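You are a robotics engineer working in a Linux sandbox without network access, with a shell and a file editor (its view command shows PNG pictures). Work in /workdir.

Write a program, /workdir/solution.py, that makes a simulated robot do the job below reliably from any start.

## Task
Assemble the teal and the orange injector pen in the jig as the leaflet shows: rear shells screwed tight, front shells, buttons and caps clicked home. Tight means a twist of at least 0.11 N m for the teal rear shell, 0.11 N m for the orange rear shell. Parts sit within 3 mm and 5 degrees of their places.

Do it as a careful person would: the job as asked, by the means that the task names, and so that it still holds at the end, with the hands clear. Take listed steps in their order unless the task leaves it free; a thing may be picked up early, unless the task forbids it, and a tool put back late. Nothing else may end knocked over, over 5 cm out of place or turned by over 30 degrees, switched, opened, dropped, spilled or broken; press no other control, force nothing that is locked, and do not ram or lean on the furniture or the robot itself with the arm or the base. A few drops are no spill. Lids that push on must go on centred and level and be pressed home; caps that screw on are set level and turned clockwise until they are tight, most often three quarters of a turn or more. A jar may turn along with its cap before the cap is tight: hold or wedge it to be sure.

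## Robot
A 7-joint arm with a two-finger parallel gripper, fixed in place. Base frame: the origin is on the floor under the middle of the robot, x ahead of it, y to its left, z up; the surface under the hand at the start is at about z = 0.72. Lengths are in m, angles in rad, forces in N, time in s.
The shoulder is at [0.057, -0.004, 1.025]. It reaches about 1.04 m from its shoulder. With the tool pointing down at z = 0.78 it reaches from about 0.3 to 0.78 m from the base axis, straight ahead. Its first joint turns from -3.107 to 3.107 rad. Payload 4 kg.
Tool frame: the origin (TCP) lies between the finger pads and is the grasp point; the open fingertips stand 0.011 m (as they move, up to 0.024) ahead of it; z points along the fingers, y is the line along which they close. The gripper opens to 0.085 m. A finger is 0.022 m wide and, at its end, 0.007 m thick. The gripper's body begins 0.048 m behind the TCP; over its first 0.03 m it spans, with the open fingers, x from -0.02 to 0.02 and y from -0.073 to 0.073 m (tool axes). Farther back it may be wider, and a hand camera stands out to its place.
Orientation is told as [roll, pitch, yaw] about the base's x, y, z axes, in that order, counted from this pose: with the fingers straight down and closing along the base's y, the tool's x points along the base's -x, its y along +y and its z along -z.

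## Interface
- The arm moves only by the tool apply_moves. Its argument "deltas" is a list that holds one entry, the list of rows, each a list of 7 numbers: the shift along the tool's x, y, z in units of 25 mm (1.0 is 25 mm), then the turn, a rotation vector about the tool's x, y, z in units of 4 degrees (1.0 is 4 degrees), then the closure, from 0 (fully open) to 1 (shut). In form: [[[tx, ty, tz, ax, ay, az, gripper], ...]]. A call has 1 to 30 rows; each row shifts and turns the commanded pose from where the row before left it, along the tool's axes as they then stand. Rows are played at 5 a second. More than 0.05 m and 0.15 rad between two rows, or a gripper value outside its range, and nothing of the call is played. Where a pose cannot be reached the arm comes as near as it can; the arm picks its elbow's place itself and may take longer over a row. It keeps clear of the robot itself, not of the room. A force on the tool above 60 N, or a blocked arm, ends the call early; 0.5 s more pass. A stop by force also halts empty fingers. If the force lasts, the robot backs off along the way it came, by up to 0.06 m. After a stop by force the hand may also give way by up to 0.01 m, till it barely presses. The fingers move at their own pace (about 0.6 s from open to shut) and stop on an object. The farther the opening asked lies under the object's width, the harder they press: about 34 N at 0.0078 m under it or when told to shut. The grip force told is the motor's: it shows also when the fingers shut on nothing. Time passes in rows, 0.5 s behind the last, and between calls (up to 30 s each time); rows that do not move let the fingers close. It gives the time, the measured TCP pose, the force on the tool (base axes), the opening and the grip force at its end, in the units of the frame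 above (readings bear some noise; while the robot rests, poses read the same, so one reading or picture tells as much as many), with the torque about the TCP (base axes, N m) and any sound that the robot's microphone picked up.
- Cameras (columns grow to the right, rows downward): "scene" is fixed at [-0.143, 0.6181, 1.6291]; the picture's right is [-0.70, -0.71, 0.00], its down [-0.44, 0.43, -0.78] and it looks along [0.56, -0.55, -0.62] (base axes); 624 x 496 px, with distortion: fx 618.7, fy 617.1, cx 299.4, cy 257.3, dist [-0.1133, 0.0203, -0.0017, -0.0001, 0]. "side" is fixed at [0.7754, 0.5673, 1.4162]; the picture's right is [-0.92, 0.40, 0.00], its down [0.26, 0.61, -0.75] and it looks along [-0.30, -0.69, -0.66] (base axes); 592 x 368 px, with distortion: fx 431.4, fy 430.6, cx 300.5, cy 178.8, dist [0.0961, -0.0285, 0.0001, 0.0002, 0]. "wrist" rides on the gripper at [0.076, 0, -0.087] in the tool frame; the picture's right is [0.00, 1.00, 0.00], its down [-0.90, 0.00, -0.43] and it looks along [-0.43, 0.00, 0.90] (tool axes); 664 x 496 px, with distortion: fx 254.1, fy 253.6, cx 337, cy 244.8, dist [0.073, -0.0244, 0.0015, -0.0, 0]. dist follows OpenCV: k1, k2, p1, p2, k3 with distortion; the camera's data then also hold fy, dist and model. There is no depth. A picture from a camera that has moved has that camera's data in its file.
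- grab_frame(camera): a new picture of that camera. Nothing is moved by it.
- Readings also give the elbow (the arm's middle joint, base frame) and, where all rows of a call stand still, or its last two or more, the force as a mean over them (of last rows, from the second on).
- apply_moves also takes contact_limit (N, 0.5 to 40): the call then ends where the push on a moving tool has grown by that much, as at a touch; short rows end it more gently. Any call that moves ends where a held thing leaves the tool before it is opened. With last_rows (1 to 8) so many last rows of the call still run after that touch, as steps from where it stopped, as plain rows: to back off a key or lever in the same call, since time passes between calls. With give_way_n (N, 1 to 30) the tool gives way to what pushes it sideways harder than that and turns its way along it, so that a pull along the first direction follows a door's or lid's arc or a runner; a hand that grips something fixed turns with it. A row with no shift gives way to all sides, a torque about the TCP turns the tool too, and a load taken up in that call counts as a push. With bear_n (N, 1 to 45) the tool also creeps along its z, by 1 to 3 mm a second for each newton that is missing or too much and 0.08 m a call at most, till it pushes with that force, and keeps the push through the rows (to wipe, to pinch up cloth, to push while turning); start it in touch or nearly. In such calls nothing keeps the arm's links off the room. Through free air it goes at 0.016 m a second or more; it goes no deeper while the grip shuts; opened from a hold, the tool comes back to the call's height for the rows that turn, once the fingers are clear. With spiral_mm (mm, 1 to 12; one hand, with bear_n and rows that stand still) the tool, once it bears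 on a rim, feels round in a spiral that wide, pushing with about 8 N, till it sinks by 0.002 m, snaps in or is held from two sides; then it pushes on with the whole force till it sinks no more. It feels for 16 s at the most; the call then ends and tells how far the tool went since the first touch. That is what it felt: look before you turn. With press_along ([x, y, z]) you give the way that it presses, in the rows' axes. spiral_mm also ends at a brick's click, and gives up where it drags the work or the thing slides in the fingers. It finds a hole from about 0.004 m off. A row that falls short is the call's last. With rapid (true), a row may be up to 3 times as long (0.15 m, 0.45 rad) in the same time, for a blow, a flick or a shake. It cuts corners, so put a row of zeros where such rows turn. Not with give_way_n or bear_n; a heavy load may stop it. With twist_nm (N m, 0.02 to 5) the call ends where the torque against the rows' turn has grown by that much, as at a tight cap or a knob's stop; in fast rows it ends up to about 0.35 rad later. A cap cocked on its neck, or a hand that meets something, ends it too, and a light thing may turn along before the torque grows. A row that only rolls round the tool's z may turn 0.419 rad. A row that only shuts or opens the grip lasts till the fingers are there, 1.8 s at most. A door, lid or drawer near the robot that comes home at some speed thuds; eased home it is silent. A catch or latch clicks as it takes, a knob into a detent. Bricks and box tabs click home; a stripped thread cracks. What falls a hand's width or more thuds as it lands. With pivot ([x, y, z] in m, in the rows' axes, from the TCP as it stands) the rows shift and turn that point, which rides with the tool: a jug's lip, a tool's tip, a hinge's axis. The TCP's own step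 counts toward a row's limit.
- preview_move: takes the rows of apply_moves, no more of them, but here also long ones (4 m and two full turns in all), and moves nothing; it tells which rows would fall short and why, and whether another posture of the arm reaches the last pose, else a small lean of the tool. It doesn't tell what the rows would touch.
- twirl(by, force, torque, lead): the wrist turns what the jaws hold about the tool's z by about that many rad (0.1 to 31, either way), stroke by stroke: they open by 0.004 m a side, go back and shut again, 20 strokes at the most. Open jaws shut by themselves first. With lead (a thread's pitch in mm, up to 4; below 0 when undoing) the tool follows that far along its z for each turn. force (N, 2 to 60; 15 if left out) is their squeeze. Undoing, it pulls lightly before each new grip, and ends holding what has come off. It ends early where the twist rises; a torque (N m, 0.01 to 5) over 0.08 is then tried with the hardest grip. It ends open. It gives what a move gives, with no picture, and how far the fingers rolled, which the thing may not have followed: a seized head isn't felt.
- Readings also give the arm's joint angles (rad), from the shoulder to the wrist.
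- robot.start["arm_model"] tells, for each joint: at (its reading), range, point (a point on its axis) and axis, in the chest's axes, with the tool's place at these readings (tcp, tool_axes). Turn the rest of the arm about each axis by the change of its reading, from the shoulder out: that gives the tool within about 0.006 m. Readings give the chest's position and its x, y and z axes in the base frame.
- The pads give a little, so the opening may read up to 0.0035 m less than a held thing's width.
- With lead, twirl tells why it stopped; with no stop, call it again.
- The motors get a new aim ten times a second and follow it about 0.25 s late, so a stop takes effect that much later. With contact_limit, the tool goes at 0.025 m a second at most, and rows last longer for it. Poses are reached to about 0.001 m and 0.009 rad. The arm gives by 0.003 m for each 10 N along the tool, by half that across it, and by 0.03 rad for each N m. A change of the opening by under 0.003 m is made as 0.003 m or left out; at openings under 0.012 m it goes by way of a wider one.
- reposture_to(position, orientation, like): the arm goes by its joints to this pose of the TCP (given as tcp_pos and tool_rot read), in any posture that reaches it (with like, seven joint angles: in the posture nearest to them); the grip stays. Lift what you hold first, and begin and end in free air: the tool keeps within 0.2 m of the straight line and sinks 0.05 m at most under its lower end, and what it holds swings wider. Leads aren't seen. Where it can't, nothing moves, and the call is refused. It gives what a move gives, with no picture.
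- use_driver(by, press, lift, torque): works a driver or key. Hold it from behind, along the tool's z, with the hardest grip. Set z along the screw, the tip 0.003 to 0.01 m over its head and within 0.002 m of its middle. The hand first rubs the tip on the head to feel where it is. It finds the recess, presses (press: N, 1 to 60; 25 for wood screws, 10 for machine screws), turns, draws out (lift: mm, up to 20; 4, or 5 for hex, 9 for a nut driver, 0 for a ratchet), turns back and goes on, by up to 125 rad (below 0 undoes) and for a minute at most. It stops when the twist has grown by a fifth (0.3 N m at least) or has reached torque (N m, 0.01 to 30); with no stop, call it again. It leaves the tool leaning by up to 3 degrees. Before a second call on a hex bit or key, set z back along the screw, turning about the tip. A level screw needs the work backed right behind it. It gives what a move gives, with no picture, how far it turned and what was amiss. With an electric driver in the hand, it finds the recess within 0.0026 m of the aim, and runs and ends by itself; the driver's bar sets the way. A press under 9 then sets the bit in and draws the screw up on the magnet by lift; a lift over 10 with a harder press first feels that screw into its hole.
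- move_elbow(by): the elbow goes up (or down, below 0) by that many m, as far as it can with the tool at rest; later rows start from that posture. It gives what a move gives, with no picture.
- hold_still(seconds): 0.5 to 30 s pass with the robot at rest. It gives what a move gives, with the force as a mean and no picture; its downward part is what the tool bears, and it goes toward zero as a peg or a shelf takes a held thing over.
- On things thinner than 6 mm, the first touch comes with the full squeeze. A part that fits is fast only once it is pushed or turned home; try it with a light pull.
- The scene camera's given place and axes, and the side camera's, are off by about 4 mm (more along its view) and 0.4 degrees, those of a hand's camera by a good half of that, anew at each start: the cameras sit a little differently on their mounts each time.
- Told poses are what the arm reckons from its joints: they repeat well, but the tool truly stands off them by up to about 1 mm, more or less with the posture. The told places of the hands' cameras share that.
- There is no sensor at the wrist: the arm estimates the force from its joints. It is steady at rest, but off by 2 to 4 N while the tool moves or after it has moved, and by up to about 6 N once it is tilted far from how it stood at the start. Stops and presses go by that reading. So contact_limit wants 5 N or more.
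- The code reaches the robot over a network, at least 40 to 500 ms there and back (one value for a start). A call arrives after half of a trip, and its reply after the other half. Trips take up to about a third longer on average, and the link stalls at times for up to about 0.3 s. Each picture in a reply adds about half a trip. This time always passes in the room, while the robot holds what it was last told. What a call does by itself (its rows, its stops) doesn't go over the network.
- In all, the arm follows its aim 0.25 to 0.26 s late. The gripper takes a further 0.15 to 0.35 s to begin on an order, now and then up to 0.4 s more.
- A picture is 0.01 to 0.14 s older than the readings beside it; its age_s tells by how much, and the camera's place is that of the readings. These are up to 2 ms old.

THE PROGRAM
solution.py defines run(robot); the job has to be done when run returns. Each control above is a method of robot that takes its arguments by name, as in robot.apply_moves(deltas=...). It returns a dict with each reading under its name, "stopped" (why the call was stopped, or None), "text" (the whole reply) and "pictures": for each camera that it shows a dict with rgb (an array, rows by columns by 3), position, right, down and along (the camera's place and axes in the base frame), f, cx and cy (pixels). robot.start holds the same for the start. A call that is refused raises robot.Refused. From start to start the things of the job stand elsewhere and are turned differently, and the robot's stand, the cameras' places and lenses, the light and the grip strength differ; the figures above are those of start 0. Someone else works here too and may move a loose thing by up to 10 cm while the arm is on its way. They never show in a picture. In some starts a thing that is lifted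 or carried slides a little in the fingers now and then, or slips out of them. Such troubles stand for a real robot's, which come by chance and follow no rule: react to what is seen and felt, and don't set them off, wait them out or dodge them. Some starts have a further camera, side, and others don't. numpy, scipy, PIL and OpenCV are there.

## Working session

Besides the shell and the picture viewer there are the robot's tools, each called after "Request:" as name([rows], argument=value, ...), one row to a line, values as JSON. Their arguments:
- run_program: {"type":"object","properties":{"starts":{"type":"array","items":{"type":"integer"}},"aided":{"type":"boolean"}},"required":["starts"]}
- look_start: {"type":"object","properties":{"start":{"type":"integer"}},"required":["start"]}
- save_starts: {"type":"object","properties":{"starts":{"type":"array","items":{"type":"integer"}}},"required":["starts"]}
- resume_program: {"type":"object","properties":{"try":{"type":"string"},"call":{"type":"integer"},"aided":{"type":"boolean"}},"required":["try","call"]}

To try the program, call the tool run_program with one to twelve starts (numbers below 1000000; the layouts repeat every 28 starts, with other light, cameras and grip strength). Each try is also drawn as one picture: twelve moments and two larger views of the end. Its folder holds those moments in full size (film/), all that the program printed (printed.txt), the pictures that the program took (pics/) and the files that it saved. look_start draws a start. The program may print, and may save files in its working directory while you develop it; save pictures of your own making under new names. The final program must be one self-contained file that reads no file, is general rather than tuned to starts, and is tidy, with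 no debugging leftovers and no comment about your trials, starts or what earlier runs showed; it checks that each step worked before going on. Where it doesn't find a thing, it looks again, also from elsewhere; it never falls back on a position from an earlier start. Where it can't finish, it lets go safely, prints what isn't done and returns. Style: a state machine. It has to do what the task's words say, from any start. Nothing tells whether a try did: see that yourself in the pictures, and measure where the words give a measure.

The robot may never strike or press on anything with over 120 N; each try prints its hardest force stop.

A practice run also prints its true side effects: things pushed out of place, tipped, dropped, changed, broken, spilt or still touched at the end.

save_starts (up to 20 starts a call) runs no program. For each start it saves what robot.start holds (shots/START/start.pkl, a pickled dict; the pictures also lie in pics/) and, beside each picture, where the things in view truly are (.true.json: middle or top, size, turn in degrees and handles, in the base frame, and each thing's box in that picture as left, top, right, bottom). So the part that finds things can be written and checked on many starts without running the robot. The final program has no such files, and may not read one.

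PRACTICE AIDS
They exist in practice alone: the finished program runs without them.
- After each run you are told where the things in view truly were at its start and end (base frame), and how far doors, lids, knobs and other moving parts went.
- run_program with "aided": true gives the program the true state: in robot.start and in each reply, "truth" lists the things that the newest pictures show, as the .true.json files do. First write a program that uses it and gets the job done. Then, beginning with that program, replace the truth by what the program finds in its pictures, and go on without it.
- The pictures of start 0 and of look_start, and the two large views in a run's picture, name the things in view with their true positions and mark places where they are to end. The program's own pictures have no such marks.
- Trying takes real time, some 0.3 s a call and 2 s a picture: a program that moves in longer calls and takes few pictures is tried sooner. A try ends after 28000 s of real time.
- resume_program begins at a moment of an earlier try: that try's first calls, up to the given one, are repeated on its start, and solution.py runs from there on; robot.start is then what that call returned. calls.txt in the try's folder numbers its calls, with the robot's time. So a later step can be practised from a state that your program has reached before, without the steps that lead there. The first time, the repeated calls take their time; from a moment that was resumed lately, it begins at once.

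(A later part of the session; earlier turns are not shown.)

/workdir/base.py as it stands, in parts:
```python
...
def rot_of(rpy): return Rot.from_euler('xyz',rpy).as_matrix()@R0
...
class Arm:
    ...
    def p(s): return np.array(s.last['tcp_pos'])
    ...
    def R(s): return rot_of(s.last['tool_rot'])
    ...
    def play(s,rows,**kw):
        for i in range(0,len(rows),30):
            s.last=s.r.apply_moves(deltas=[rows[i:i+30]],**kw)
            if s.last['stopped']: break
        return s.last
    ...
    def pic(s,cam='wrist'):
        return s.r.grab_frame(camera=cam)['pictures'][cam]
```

```bash
cd /workdir; cat $(ls -d runs/* | tail -1)/printed.txt | grep . | cut -c1-260 | head -150
```

```text
back 142.7 [0.6752, 0.0899, 0.8776] [0.0, 0.002, -0.405] j7 2.119 F [1.1, 0.3, -0.6] M 0.19  
press 144.8 [0.6756, 0.0905, 0.8775] [-0.002, 0.002, -0.403] j7 2.121 F [-1.1, -0.3, 10.6] M 0.28  
turn 149.8 [0.6754, 0.0898, 0.8761] [0.0, -0.004, 0.681] j7 -2.103 F [0.1, 0.9, 10.1] M 0.17   [(0.771, -96.0), (0.844, -27.0)]
relieve 150.9 [0.6754, 0.0906, 0.8763] [0.0, 0.0, 0.679] j7 -2.11 F [1.2, 0.8, 0.3] M 0.18  
back 156.4 [0.675, 0.0901, 0.8762] [0.0, -0.002, -0.986] j7 1.541 F [1.0, 0.9, -1.2] M 0.2  
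press 158.6 [0.6755, 0.0904, 0.8763] [0.0, -0.003, -0.998] j7 1.532 F [-0.3, 0.5, 9.9] M 0.13  
turn 163.6 [0.6755, 0.0903, 0.8747] [-0.002, -0.002, 0.091] j7 -2.639 F [0.2, 0.1, 10.7] M 0.17   [(0.771, -101.0), (0.843, 35.0)]
relieve 164.6 [0.6755, 0.09, 0.875] [-0.002, 0.0, 0.089] j7 -2.641 F [1.1, 0.5, 0.4] M 0.17  
back 170.9 [0.6752, 0.0902, 0.8758] [-0.002, -0.003, -1.049] j7 1.511 F [0.9, 1.2, -1.2] M 0.12  
press 173.9 [0.6757, 0.0904, 0.8752] [-0.003, -0.004, -1.052] j7 1.511 F [-0.6, 0.6, 9.8] M 0.16  
turn 178.8 [0.6751, 0.0901, 0.8737] [-0.002, -0.002, 0.035] j7 -2.698 F [0.1, -1.0, 13.4] M 0.13   [(0.771, -106.0), (0.841, 97.0)]
relieve 179.9 [0.6751, 0.0901, 0.874] [-0.002, 0.0, 0.033] j7 -2.7 F [1.7, -0.4, 1.8] M 0.12  
back 186.2 [0.6753, 0.0899, 0.8741] [-0.002, 0.002, -1.049] j7 1.506 F [1.3, 0.1, 0.7] M 0.08  
press 188.3 [0.6766, 0.0904, 0.8734] [0.003, -0.005, -1.053] j7 1.503 F [-2.6, -1.8, 28.3] M 0.1  
turn 190.6 [0.6768, 0.0899, 0.8733] [0.004, -0.003, -1.386] j7 1.197 F [-3.9, -0.9, 27.7] M 0.03   [(0.771, -107.0), (0.841, 79.0)] [0.31, 0.15, 0.03]
turn 193.0 [0.6765, 0.0904, 0.8727] [0.003, 0.002, -1.716] j7 0.885 F [-2.5, 0.2, 26.3] M 0.2   [(0.771, -108.0), (0.841, 61.0)] [0.21, 0.07, 0.2]
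turn 195.4 [0.6769, 0.0913, 0.8723] [0.004, 0.002, -2.042] j7 0.585 F [-2.7, -0.8, 23.9] M 0.21   [(0.771, -108.0), (0.841, 43.0)] [0.15, 0.14, 0.21]
turn 197.7 [0.6773, 0.0912, 0.8716] [0.005, 0.009, -2.372] j7 0.271 F [-2.9, -0.1, 23.2] M 0.22   [(0.771, -109.0), (0.841, 26.0)] [0.23, 0.13, 0.22]
turn 200.1 [0.6777, 0.0909, 0.8715] [0.006, 0.007, -2.7] j7 -0.026 F [-2.2, -1.0, 24.1] M 0.06   [(0.771, -110.0), (0.841, 7.0)] [0.13, 0.33, 0.06]
turn 202.4 [0.6773, 0.0902, 0.8714] [0.003, 0.012, -3.028] j7 -0.323 F [-2.5, 0.1, 22.4] M 0.15   [(0.771, -111.0), (0.84, -12.0)] [0.28, 0.3, 0.15]
turn 204.7 [0.6777, 0.09, 0.8713] [0.007, 0.01, 2.92] j7 -0.632 F [-2.2, -0.5, 22.1] M 0.15   [(0.771, -113.0), (0.84, -31.0)] [0.23, 0.24, 0.15]
turn 207.1 [0.6772, 0.0894, 0.8713] [0.002, 0.012, 2.59] j7 -0.925 F [-1.8, -1.1, 22.9] M 0.13   [(0.771, -114.0), (0.84, -50.0)] [-0.03, 0.11, 0.13]
turn 209.5 [0.6771, 0.0889, 0.8712] [0.002, 0.012, 2.259] j7 -1.216 F [-1.7, -0.5, 21.6] M 0.2   [(0.771, -115.0), (0.84, -69.0)] [0.1, 0.18, 0.2]
turn 212.1 [0.6767, 0.0884, 0.8709] [0.0, 0.014, 1.932] j7 -1.518 F [-2.3, -1.6, 21.6] M 0.1   [(0.771, -116.0), (0.84, -88.0)] [0.12, 0.16, 0.1]
turn 214.6 [0.6764, 0.0883, 0.8708] [-0.002, 0.012, 1.602] j7 -1.808 F [-3.6, -2.1, 24.1] M 0.19   [(0.771, -120.0), (0.84, -106.0)] [0.04, 0.25, 0.19]
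turn 216.9 [0.6767, 0.089, 0.8707] [0.002, 0.007, 1.276] j7 -2.089 F [-2.4, -0.6, 23.4] M 0.12   [(0.771, -131.0), (0.84, -125.0)] [0.17, 0.07, 0.12]
turn 219.3 [0.6769, 0.0903, 0.8706] [0.002, 0.005, 0.946] j7 -2.389 F [-3.0, -1.1, 23.0] M 0.24   [(0.771, -149.0), (0.84, -143.0)] [0.17, 0.22, 0.24]
turn 221.6 [0.6763, 0.0906, 0.8705] [-0.004, -0.004, 0.618] j7 -2.677 F [-3.2, -0.5, 22.2] M 0.17   [(0.771, -168.0), (0.84, -162.0)] [0.2, 0.08, 0.17]
turn 224.0 [0.6773, 0.0905, 0.8705] [0.0, -0.005, 0.283] j7 -2.969 F [-1.7, -0.8, 21.0] M 0.2   [(0.771, 173.0), (0.84, 179.0)] [0.2, 0.12, 0.2]
turn 226.3 [0.6778, 0.0895, 0.8704] [0.002, -0.005, -0.044] j7 -3.061 F [-2.6, 0.0, 22.2] M 0.2   [(0.771, 154.0), (0.84, 160.0)] [0.3, 0.34, 0.2]
turn 229.1 [0.6773, 0.0897, 0.8704] [-0.003, -0.009, -0.373] j7 -3.068 F [-0.4, 0.3, 22.3] M 0.18   [(0.771, 136.0), (0.84, 141.0)] [0.13, 0.16, 0.18]
```

```bash
cd /workdir
tail -32 runs/012_start2/calls.txt | tr '\n' ';'
cat > exp2.py <<'E'
def run(robot):
    a=Arm(robot); G=1.; a.g=1-0.020/0.085
    def tr():
        r=robot.grab_frame(camera='scene')
        x=[(t['centre'],t['yaw'],t['tilt']) for t in r['truth'] if t['name'][:7] in ('teal fr','teal re') ]
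        return x,'rel',(x[1][1]-x[0][1]+180)%360-180
    def sh(tag,*x):
        l=a.last; print(tag,l['time'],l['tcp_pos'],l['tool_rot'],'j7',l['joint angles'][6],'F',l['contact_force'],'M',l['moment'][2],l['finger_force'],l.get('heard',''),(l['stopped'] or '')[:40],*x)
    def roll(ang,per=0.4,dz=0,**kw):
        n=int(np.ceil(abs(ang)/per)); a.play([[0,0,dz/n/0.025,0,0,np.degrees(ang/n)/4,a.g]]*n,**kw)
    def mv(d): a.play([[*(a.R.T@np.array(d)/0.025).tolist(),0,0,0,a.g],[0,0,0,0,0,0,a.g]])
    def grip(g): a.g=g; a.play([[0,0,0,0,0,0,g]])
    mv([0,0,0.017]); sh('rel',tr()); grip(0.5); roll(-5.2); sh('back'); grip(G)
    P=np.array([0.6752,0.0902,a.p[2]])
    for F,lat,tw in ((30,0,0.3),(40,0,0.3),(45,0,0.3),(40,0.006,0.3),(40,0.012,0.3),(40,0.012,0.4),(40,0.012,0.5),(40,0.018,0.6),(40,0.018,0.8)):
        mv([0,lat,-0.002]); sh('side %s %s %s'%(F,lat,tw))
        a.play([[0,0,0,0,0,0,a.g]]*5,bear_n=F); sh('press')
        roll(0.5,per=0.03,bear_n=F,twist_nm=tw); sh('turn',*tr())
        if not a.last['stopped']: mv([0,-lat,F*0.00075])
        else: mv([*(P-a.p)[:2],0])
        sh('rel'); mv(P-a.p); sh('rel')
    print('\n'*3000)
E
cat base.py exp2.py > solution.py
```

```text
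182 210.4 s apply_moves;183 211.3 s apply_moves;184 212.1 s apply_moves;185 212.1 s grab_frame;186 213.1 s apply_moves;187 213.8 s apply_moves;188 214.6 s apply_moves;189 214.6 s grab_frame;190 215.4 s apply_moves;191 216.2 s apply_moves;192 216.9 s apply_moves;193 217.0 s grab_frame;194 217.8 s apply_moves;195 218.5 s apply_moves;196 219.3 s apply_moves;197 219.3 s grab_frame;198 220.1 s apply_moves;199 220.9 s apply_moves;200 221.6 s apply_moves;201 221.7 s grab_frame;202 222.5 s apply_moves;203 223.2 s apply_moves;204 224.0 s apply_moves;205 224.0 s grab_frame;206 224.8 s apply_moves;207 225.6 s apply_moves;208 226.3 s apply_moves;209 226.4 s grab_frame;210 227.3 s apply_moves;211 228.1 s apply_moves;212 229.1 s apply_moves;213 229.1 s grab_frame;
```

```bash
cd /workdir; python3 - <<'E'
s=open('exp2.py').read()
s=s.replace("""        if not a.last['stopped']: mv([0,-lat,F*0.00075])
        else: mv([*(P-a.p)[:2],0])
        sh('rel'); mv(P-a.p); sh('rel')
""","""        if not a.last['stopped']: mv([0,-lat,F*0.0006])
        for j in range(2): mv((np.array(a.last['contact_force'])-[1,0.5,0])*[0.0003,0.0003,0.0006]+[*(P-a.p)[:2],0])
        sh('rel')
""")
open('exp2.py','w').write(s)
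E
cat base.py exp2.py > solution.py
```

```text
(no output)
```

Request:
resume_program(try="runs/012_start2", call=200, aided=true)

```text
start 2: the program ran to its end; ended at 303 s after 63 calls; force stops 0; side effects: teal rear is still touched; picture: runs/013_start2/film.png
truly, at the start (base frame, m): teal nose cap middle [0.506, 0.18, 0.748], turned -89.0 degrees; teal labelled syringe middle [0.724, 0.14, 0.761], turned 161.0 degrees; plunger rod middle [0.579, 0.407, 0.749], turned -108.0 degrees; drive spring middle [0.614, 0.216, 0.749], turned 135.0 degrees; orange nose cap middle [0.556, -0.129, 0.748], turned -93.0 degrees; orange labelled syringe middle [0.528, 0.02, 0.761], turned -115.0 degrees; plunger rod middle [0.796, -0.145, 0.749], turned -135.0 degrees; drive spring middle [0.548, 0.08, 0.737], turned 81.0 degrees; teal front shell middle [0.566, 0.3, 0.767], turned -89.0 degrees; teal rear shell middle [0.628, 0.301, 0.774], turned -89.0 degrees; teal trigger button middle [0.504, 0.3, 0.74], turned -89.0 degrees; teal safety cap middle [0.568, 0.18, 0.743], turned -89.0 degrees; orange front shell middle [0.611, -0.253, 0.767], turned -93.0 degrees; orange rear shell middle [0.673, -0.256, 0.774], turned -93.0 degrees; orange trigger button middle [0.549, -0.249, 0.74], turned -93.0 degrees; orange safety cap middle [0.618, -0.133, 0.743], turned -93.0 degrees
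truly, at the end (base frame, m): teal nose cap middle [0.675, 0.09, 0.748], turned 72.0 degrees; teal labelled syringe middle [0.675, 0.091, 0.78], turned -46.0 degrees; plunger rod middle [0.674, 0.092, 0.832], turned 43.0 degrees; drive spring middle [0.614, 0.216, 0.749], turned 135.0 degrees; orange nose cap middle [0.556, -0.129, 0.748], turned -93.0 degrees; orange labelled syringe middle [0.499, -0.014, 0.728], turned -54.0 degrees; plunger rod middle [0.796, -0.145, 0.749], turned -135.0 degrees; drive spring middle [0.674, 0.092, 0.853], turned -130.0 degrees; teal front shell middle [0.675, 0.09, 0.771], turned 63.0 degrees; teal rear shell middle [0.674, 0.092, 0.841], turned 63.0 degrees; teal trigger button middle [0.504, 0.3, 0.74], turned -89.0 degrees; teal safety cap middle [0.568, 0.18, 0.743], turned -89.0 degrees; orange front shell middle [0.611, -0.253, 0.767], turned -93.0 degrees; orange rear shell middle [0.673, -0.256, 0.774], turned -93.0 degrees; orange trigger button middle [0.549, -0.249, 0.74], turned -93.0 degrees; orange safety cap middle [0.618, -0.133, 0.743], turned -93.0 degrees
```

```bash
cd /workdir; cat $(ls -d runs/* | tail -1)/printed.txt | grep . | cut -c1-280 | head -150
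```

```text
rel 222.6 [0.6754, 0.0901, 0.8712] [-0.004, -0.004, 0.616] j7 -2.677 F [1.6, 0.7, -0.1] M 0.04 38.7   ([([0.675, 0.09, 0.771], -168.0, 0), ([0.675, 0.09, 0.84], -162.0, 0)], 'rel', 6.0)
back 229.3 [0.6752, 0.0901, 0.8706] [-0.002, -0.003, -0.468] j7 2.042 F [0.9, -0.2, 0.0] M 0.33 0.0  
side 30 0 0.3 232.1 [0.6755, 0.0903, 0.8707] [-0.002, -0.003, -0.469] j7 2.04 F [0.6, -0.2, 3.4] M 0.32 44.8  
press 233.6 [0.6763, 0.0905, 0.8704] [-0.004, -0.005, -0.471] j7 2.042 F [-3.1, -1.3, 30.0] M 0.28 44.4  
turn 238.0 [0.6765, 0.0903, 0.8703] [0.0, -0.003, -0.969] j7 1.58 F [-3.9, -1.5, 29.8] M 0.24 44.8   [([0.676, 0.091, 0.771], 169.0, 0), ([0.676, 0.091, 0.84], 169.0, 0)] rel 0.0
rel 240.9 [0.6751, 0.0898, 0.8708] [0.002, -0.002, -0.97] j7 1.578 F [2.6, -1.0, -0.5] M -0.02 45.3  
side 40 0 0.3 241.9 [0.6754, 0.09, 0.8707] [0.0, -0.002, -0.97] j7 1.58 F [1.4, -0.9, 2.8] M -0.03 44.7  
press 243.4 [0.6766, 0.0908, 0.8702] [-0.002, -0.003, -0.972] j7 1.583 F [-4.7, -2.6, 37.8] M 0.01 44.9  
turn 244.4 [0.6764, 0.0915, 0.8706] [-0.003, -0.009, -0.991] j7 1.562 F [0.1, -1.2, 4.3] M 0.19 45.0  stopped in row 3: the torque grew by the [([0.675, 0.091, 0.771], 168.0, 1), ([0.676, 0.092, 0.84], 168.0, 1)] rel 0.0
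rel 246.4 [0.6761, 0.09, 0.8714] [0.0, -0.009, -0.99] j7 1.562 F [1.1, 0.7, 0.4] M 0.2 44.9  
side 45 0 0.3 247.3 [0.6762, 0.0902, 0.8708] [0.002, -0.009, -0.99] j7 1.562 F [1.1, 1.2, 0.8] M 0.26 44.9  
press 248.9 [0.6775, 0.0908, 0.8701] [0.002, -0.013, -0.991] j7 1.564 F [-5.3, -1.1, 39.8] M 0.07 45.0  
turn 250.3 [0.6786, 0.0898, 0.8697] [-0.003, -0.021, -1.065] j7 1.497 F [-0.5, -0.5, 4.3] M 0.33 45.0  stopped in row 4: the torque grew by the [([0.676, 0.091, 0.771], 165.0, 1), ([0.678, 0.091, 0.84], 165.0, 1)] rel 0.0
rel 252.4 [0.6759, 0.0899, 0.8712] [0.004, -0.026, -1.065] j7 1.484 F [2.6, -0.3, 0.0] M 0.06 44.9  
side 40 0.006 0.3 253.4 [0.6761, 0.0925, 0.8698] [-0.003, -0.04, -1.066] j7 1.471 F [1.7, -4.6, 1.5] M 0.21 44.7  
press 254.9 [0.6778, 0.0929, 0.8691] [-0.003, -0.038, -1.066] j7 1.48 F [-4.9, -6.1, 37.6] M 0.25 45.5  
turn 256.4 [0.6773, 0.0933, 0.8698] [-0.007, -0.037, -1.15] j7 1.408 F [-0.9, -1.1, 3.3] M 0.19 45.1  stopped in row 4: the torque grew by the [([0.676, 0.091, 0.771], 160.0, 2), ([0.677, 0.093, 0.841], 160.0, 2)] rel 0.0
rel 259.1 [0.6755, 0.0903, 0.8696] [0.003, -0.028, -1.15] j7 1.407 F [1.1, 3.2, -0.3] M 0.03 44.7  
side 40 0.012 0.3 260.1 [0.6757, 0.0959, 0.8699] [-0.012, -0.059, -1.156] j7 1.386 F [0.3, -6.3, 3.4] M 0.17 45.0  
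press 261.6 [0.6773, 0.0963, 0.8688] [-0.009, -0.052, -1.155] j7 1.395 F [-6.4, -6.3, 37.3] M -0.03 45.4  
turn 262.6 [0.6772, 0.0965, 0.8694] [-0.014, -0.05, -1.174] j7 1.384 F [-1.3, -0.3, 3.8] M 0.35 44.5  stopped in row 3: the torque grew by the [([0.676, 0.092, 0.771], 158.0, 3), ([0.677, 0.096, 0.841], 158.0, 3)] rel 0.0
rel 264.6 [0.6751, 0.0918, 0.8695] [0.0, -0.035, -1.173] j7 1.388 F [1.2, 5.1, 0.0] M 0.12 44.7  
side 40 0.012 0.4 265.6 [0.6755, 0.0969, 0.8697] [-0.016, -0.066, -1.178] j7 1.368 F [-0.4, -3.5, 2.9] M 0.18 44.6  
press 267.1 [0.6772, 0.0971, 0.8689] [-0.014, -0.064, -1.18] j7 1.374 F [-7.0, -4.5, 37.4] M 0.07 44.6  
turn 269.7 [0.6776, 0.0976, 0.8691] [-0.012, -0.068, -1.36] j7 1.216 F [-2.0, 0.0, 3.7] M 0.02 44.9  stopped in row 7: the torque grew by the [([0.676, 0.092, 0.772], 148.0, 4), ([0.677, 0.096, 0.841], 148.0, 4)] rel 0.0
rel 271.7 [0.6752, 0.0923, 0.8694] [0.0, -0.051, -1.358] j7 1.218 F [1.8, 5.2, -0.2] M 0.19 45.2  
side 40 0.012 0.5 272.6 [0.676, 0.0974, 0.8691] [-0.01, -0.08, -1.361] j7 1.203 F [0.0, -3.6, 4.4] M -0.06 44.7  
press 274.2 [0.6771, 0.0974, 0.8686] [-0.007, -0.078, -1.365] j7 1.206 F [-6.1, -4.7, 38.9] M 0.19 44.6  
turn 279.0 [0.6777, 0.0999, 0.867] [0.022, -0.059, -1.859] j7 0.757 F [-4.4, -2.4, 39.5] M 0.13 44.5   [([0.676, 0.093, 0.771], 119.0, 4), ([0.677, 0.098, 0.84], 119.0, 4)] rel 0.0
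rel 281.9 [0.6749, 0.0915, 0.8673] [0.012, -0.044, -1.86] j7 0.775 F [-0.3, 6.9, 1.4] M 0.15 45.1  
side 40 0.018 0.6 282.9 [0.6757, 0.1001, 0.8675] [0.026, -0.087, -1.871] j7 0.742 F [0.1, -5.0, 3.5] M 0.19 44.7  
press 284.4 [0.6781, 0.1046, 0.8662] [0.028, -0.066, -1.868] j7 0.747 F [-5.5, -1.4, 36.1] M -0.04 44.4  
turn 290.4 [0.6816, 0.1055, 0.8631] [0.061, -0.026, -2.36] j7 0.295 F [-1.7, 0.6, 38.7] M 0.03 44.3   [([0.677, 0.094, 0.772], 91.0, 8), ([0.68, 0.103, 0.84], 91.0, 8)] rel 0.0
rel 293.3 [0.6745, 0.092, 0.8633] [0.024, -0.025, -2.36] j7 0.332 F [0.5, 7.5, 0.9] M -0.01 44.8  
side 40 0.018 0.8 294.3 [0.6754, 0.0992, 0.8636] [0.058, -0.059, -2.368] j7 0.297 F [-0.9, -4.5, 5.8] M 0.18 44.5  
press 295.8 [0.6803, 0.1032, 0.8624] [0.056, -0.032, -2.367] j7 0.3 F [-3.7, -0.8, 36.9] M 0.17 44.9  
turn 300.2 [0.6834, 0.1017, 0.8611] [0.075, 0.014, -2.862] j7 -0.152 F [-1.3, -0.2, 41.1] M 0.26 45.1   [([0.677, 0.093, 0.771], 62.0, 7), ([0.682, 0.1, 0.84], 62.0, 7)] rel 0.0
rel 303.2 [0.6757, 0.0925, 0.8615] [0.033, 0.007, -2.863] j7 -0.117 F [3.2, 8.1, 0.3] M 0.0 45.2  
```

```bash
cd /workdir
cat base.py > solution.py; cat >> solution.py <<'E'
def run(robot):
    a=Arm(robot)
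    def pose(r,az,head,z=0.94): return np.array([r*np.cos(az),r*np.sin(az),z]),az+np.pi+head
    az0=np.arctan2(a.p[1],a.p[0]); sg=1 if az0>0 else -1
    p,yaw=pose(0.5,az0,-1.57,1.03)
    a.last=robot.reposture_to(position=p.tolist(),orientation=[0,0,float(yaw)],like=[float(az0),0.4,0,1.4,0,1.3,-1.57])
    cp,cy=p,yaw
    for p,yaw in [pose(0.52,sg*z,-1.57) for z in np.linspace(0.85,-0.85,7)]+[pose(0.66,sg*z,1.57) for z in np.linspace(-0.65,0.65,6)]:
        n=int(np.ceil(max(np.linalg.norm(p-cp)/0.045,abs(yaw-cy)/0.145)))
        rows=[[*(rot_of([0,0,cy+(yaw-cy)*i/n]).T@(p-cp)/n/0.025).tolist(),0,0,float(-np.degrees(yaw-cy)/n/4),0] for i in range(n)]
        a.play(rows+[[0.]*7]); cp,cy=p,yaw
        print(((a.p-p)*1e3).round(1),a.last['time'],a.last['joint angles'],a.last['stopped']); a.pic()
    print('\n'*3000)
E
```

```text
(no output)
```

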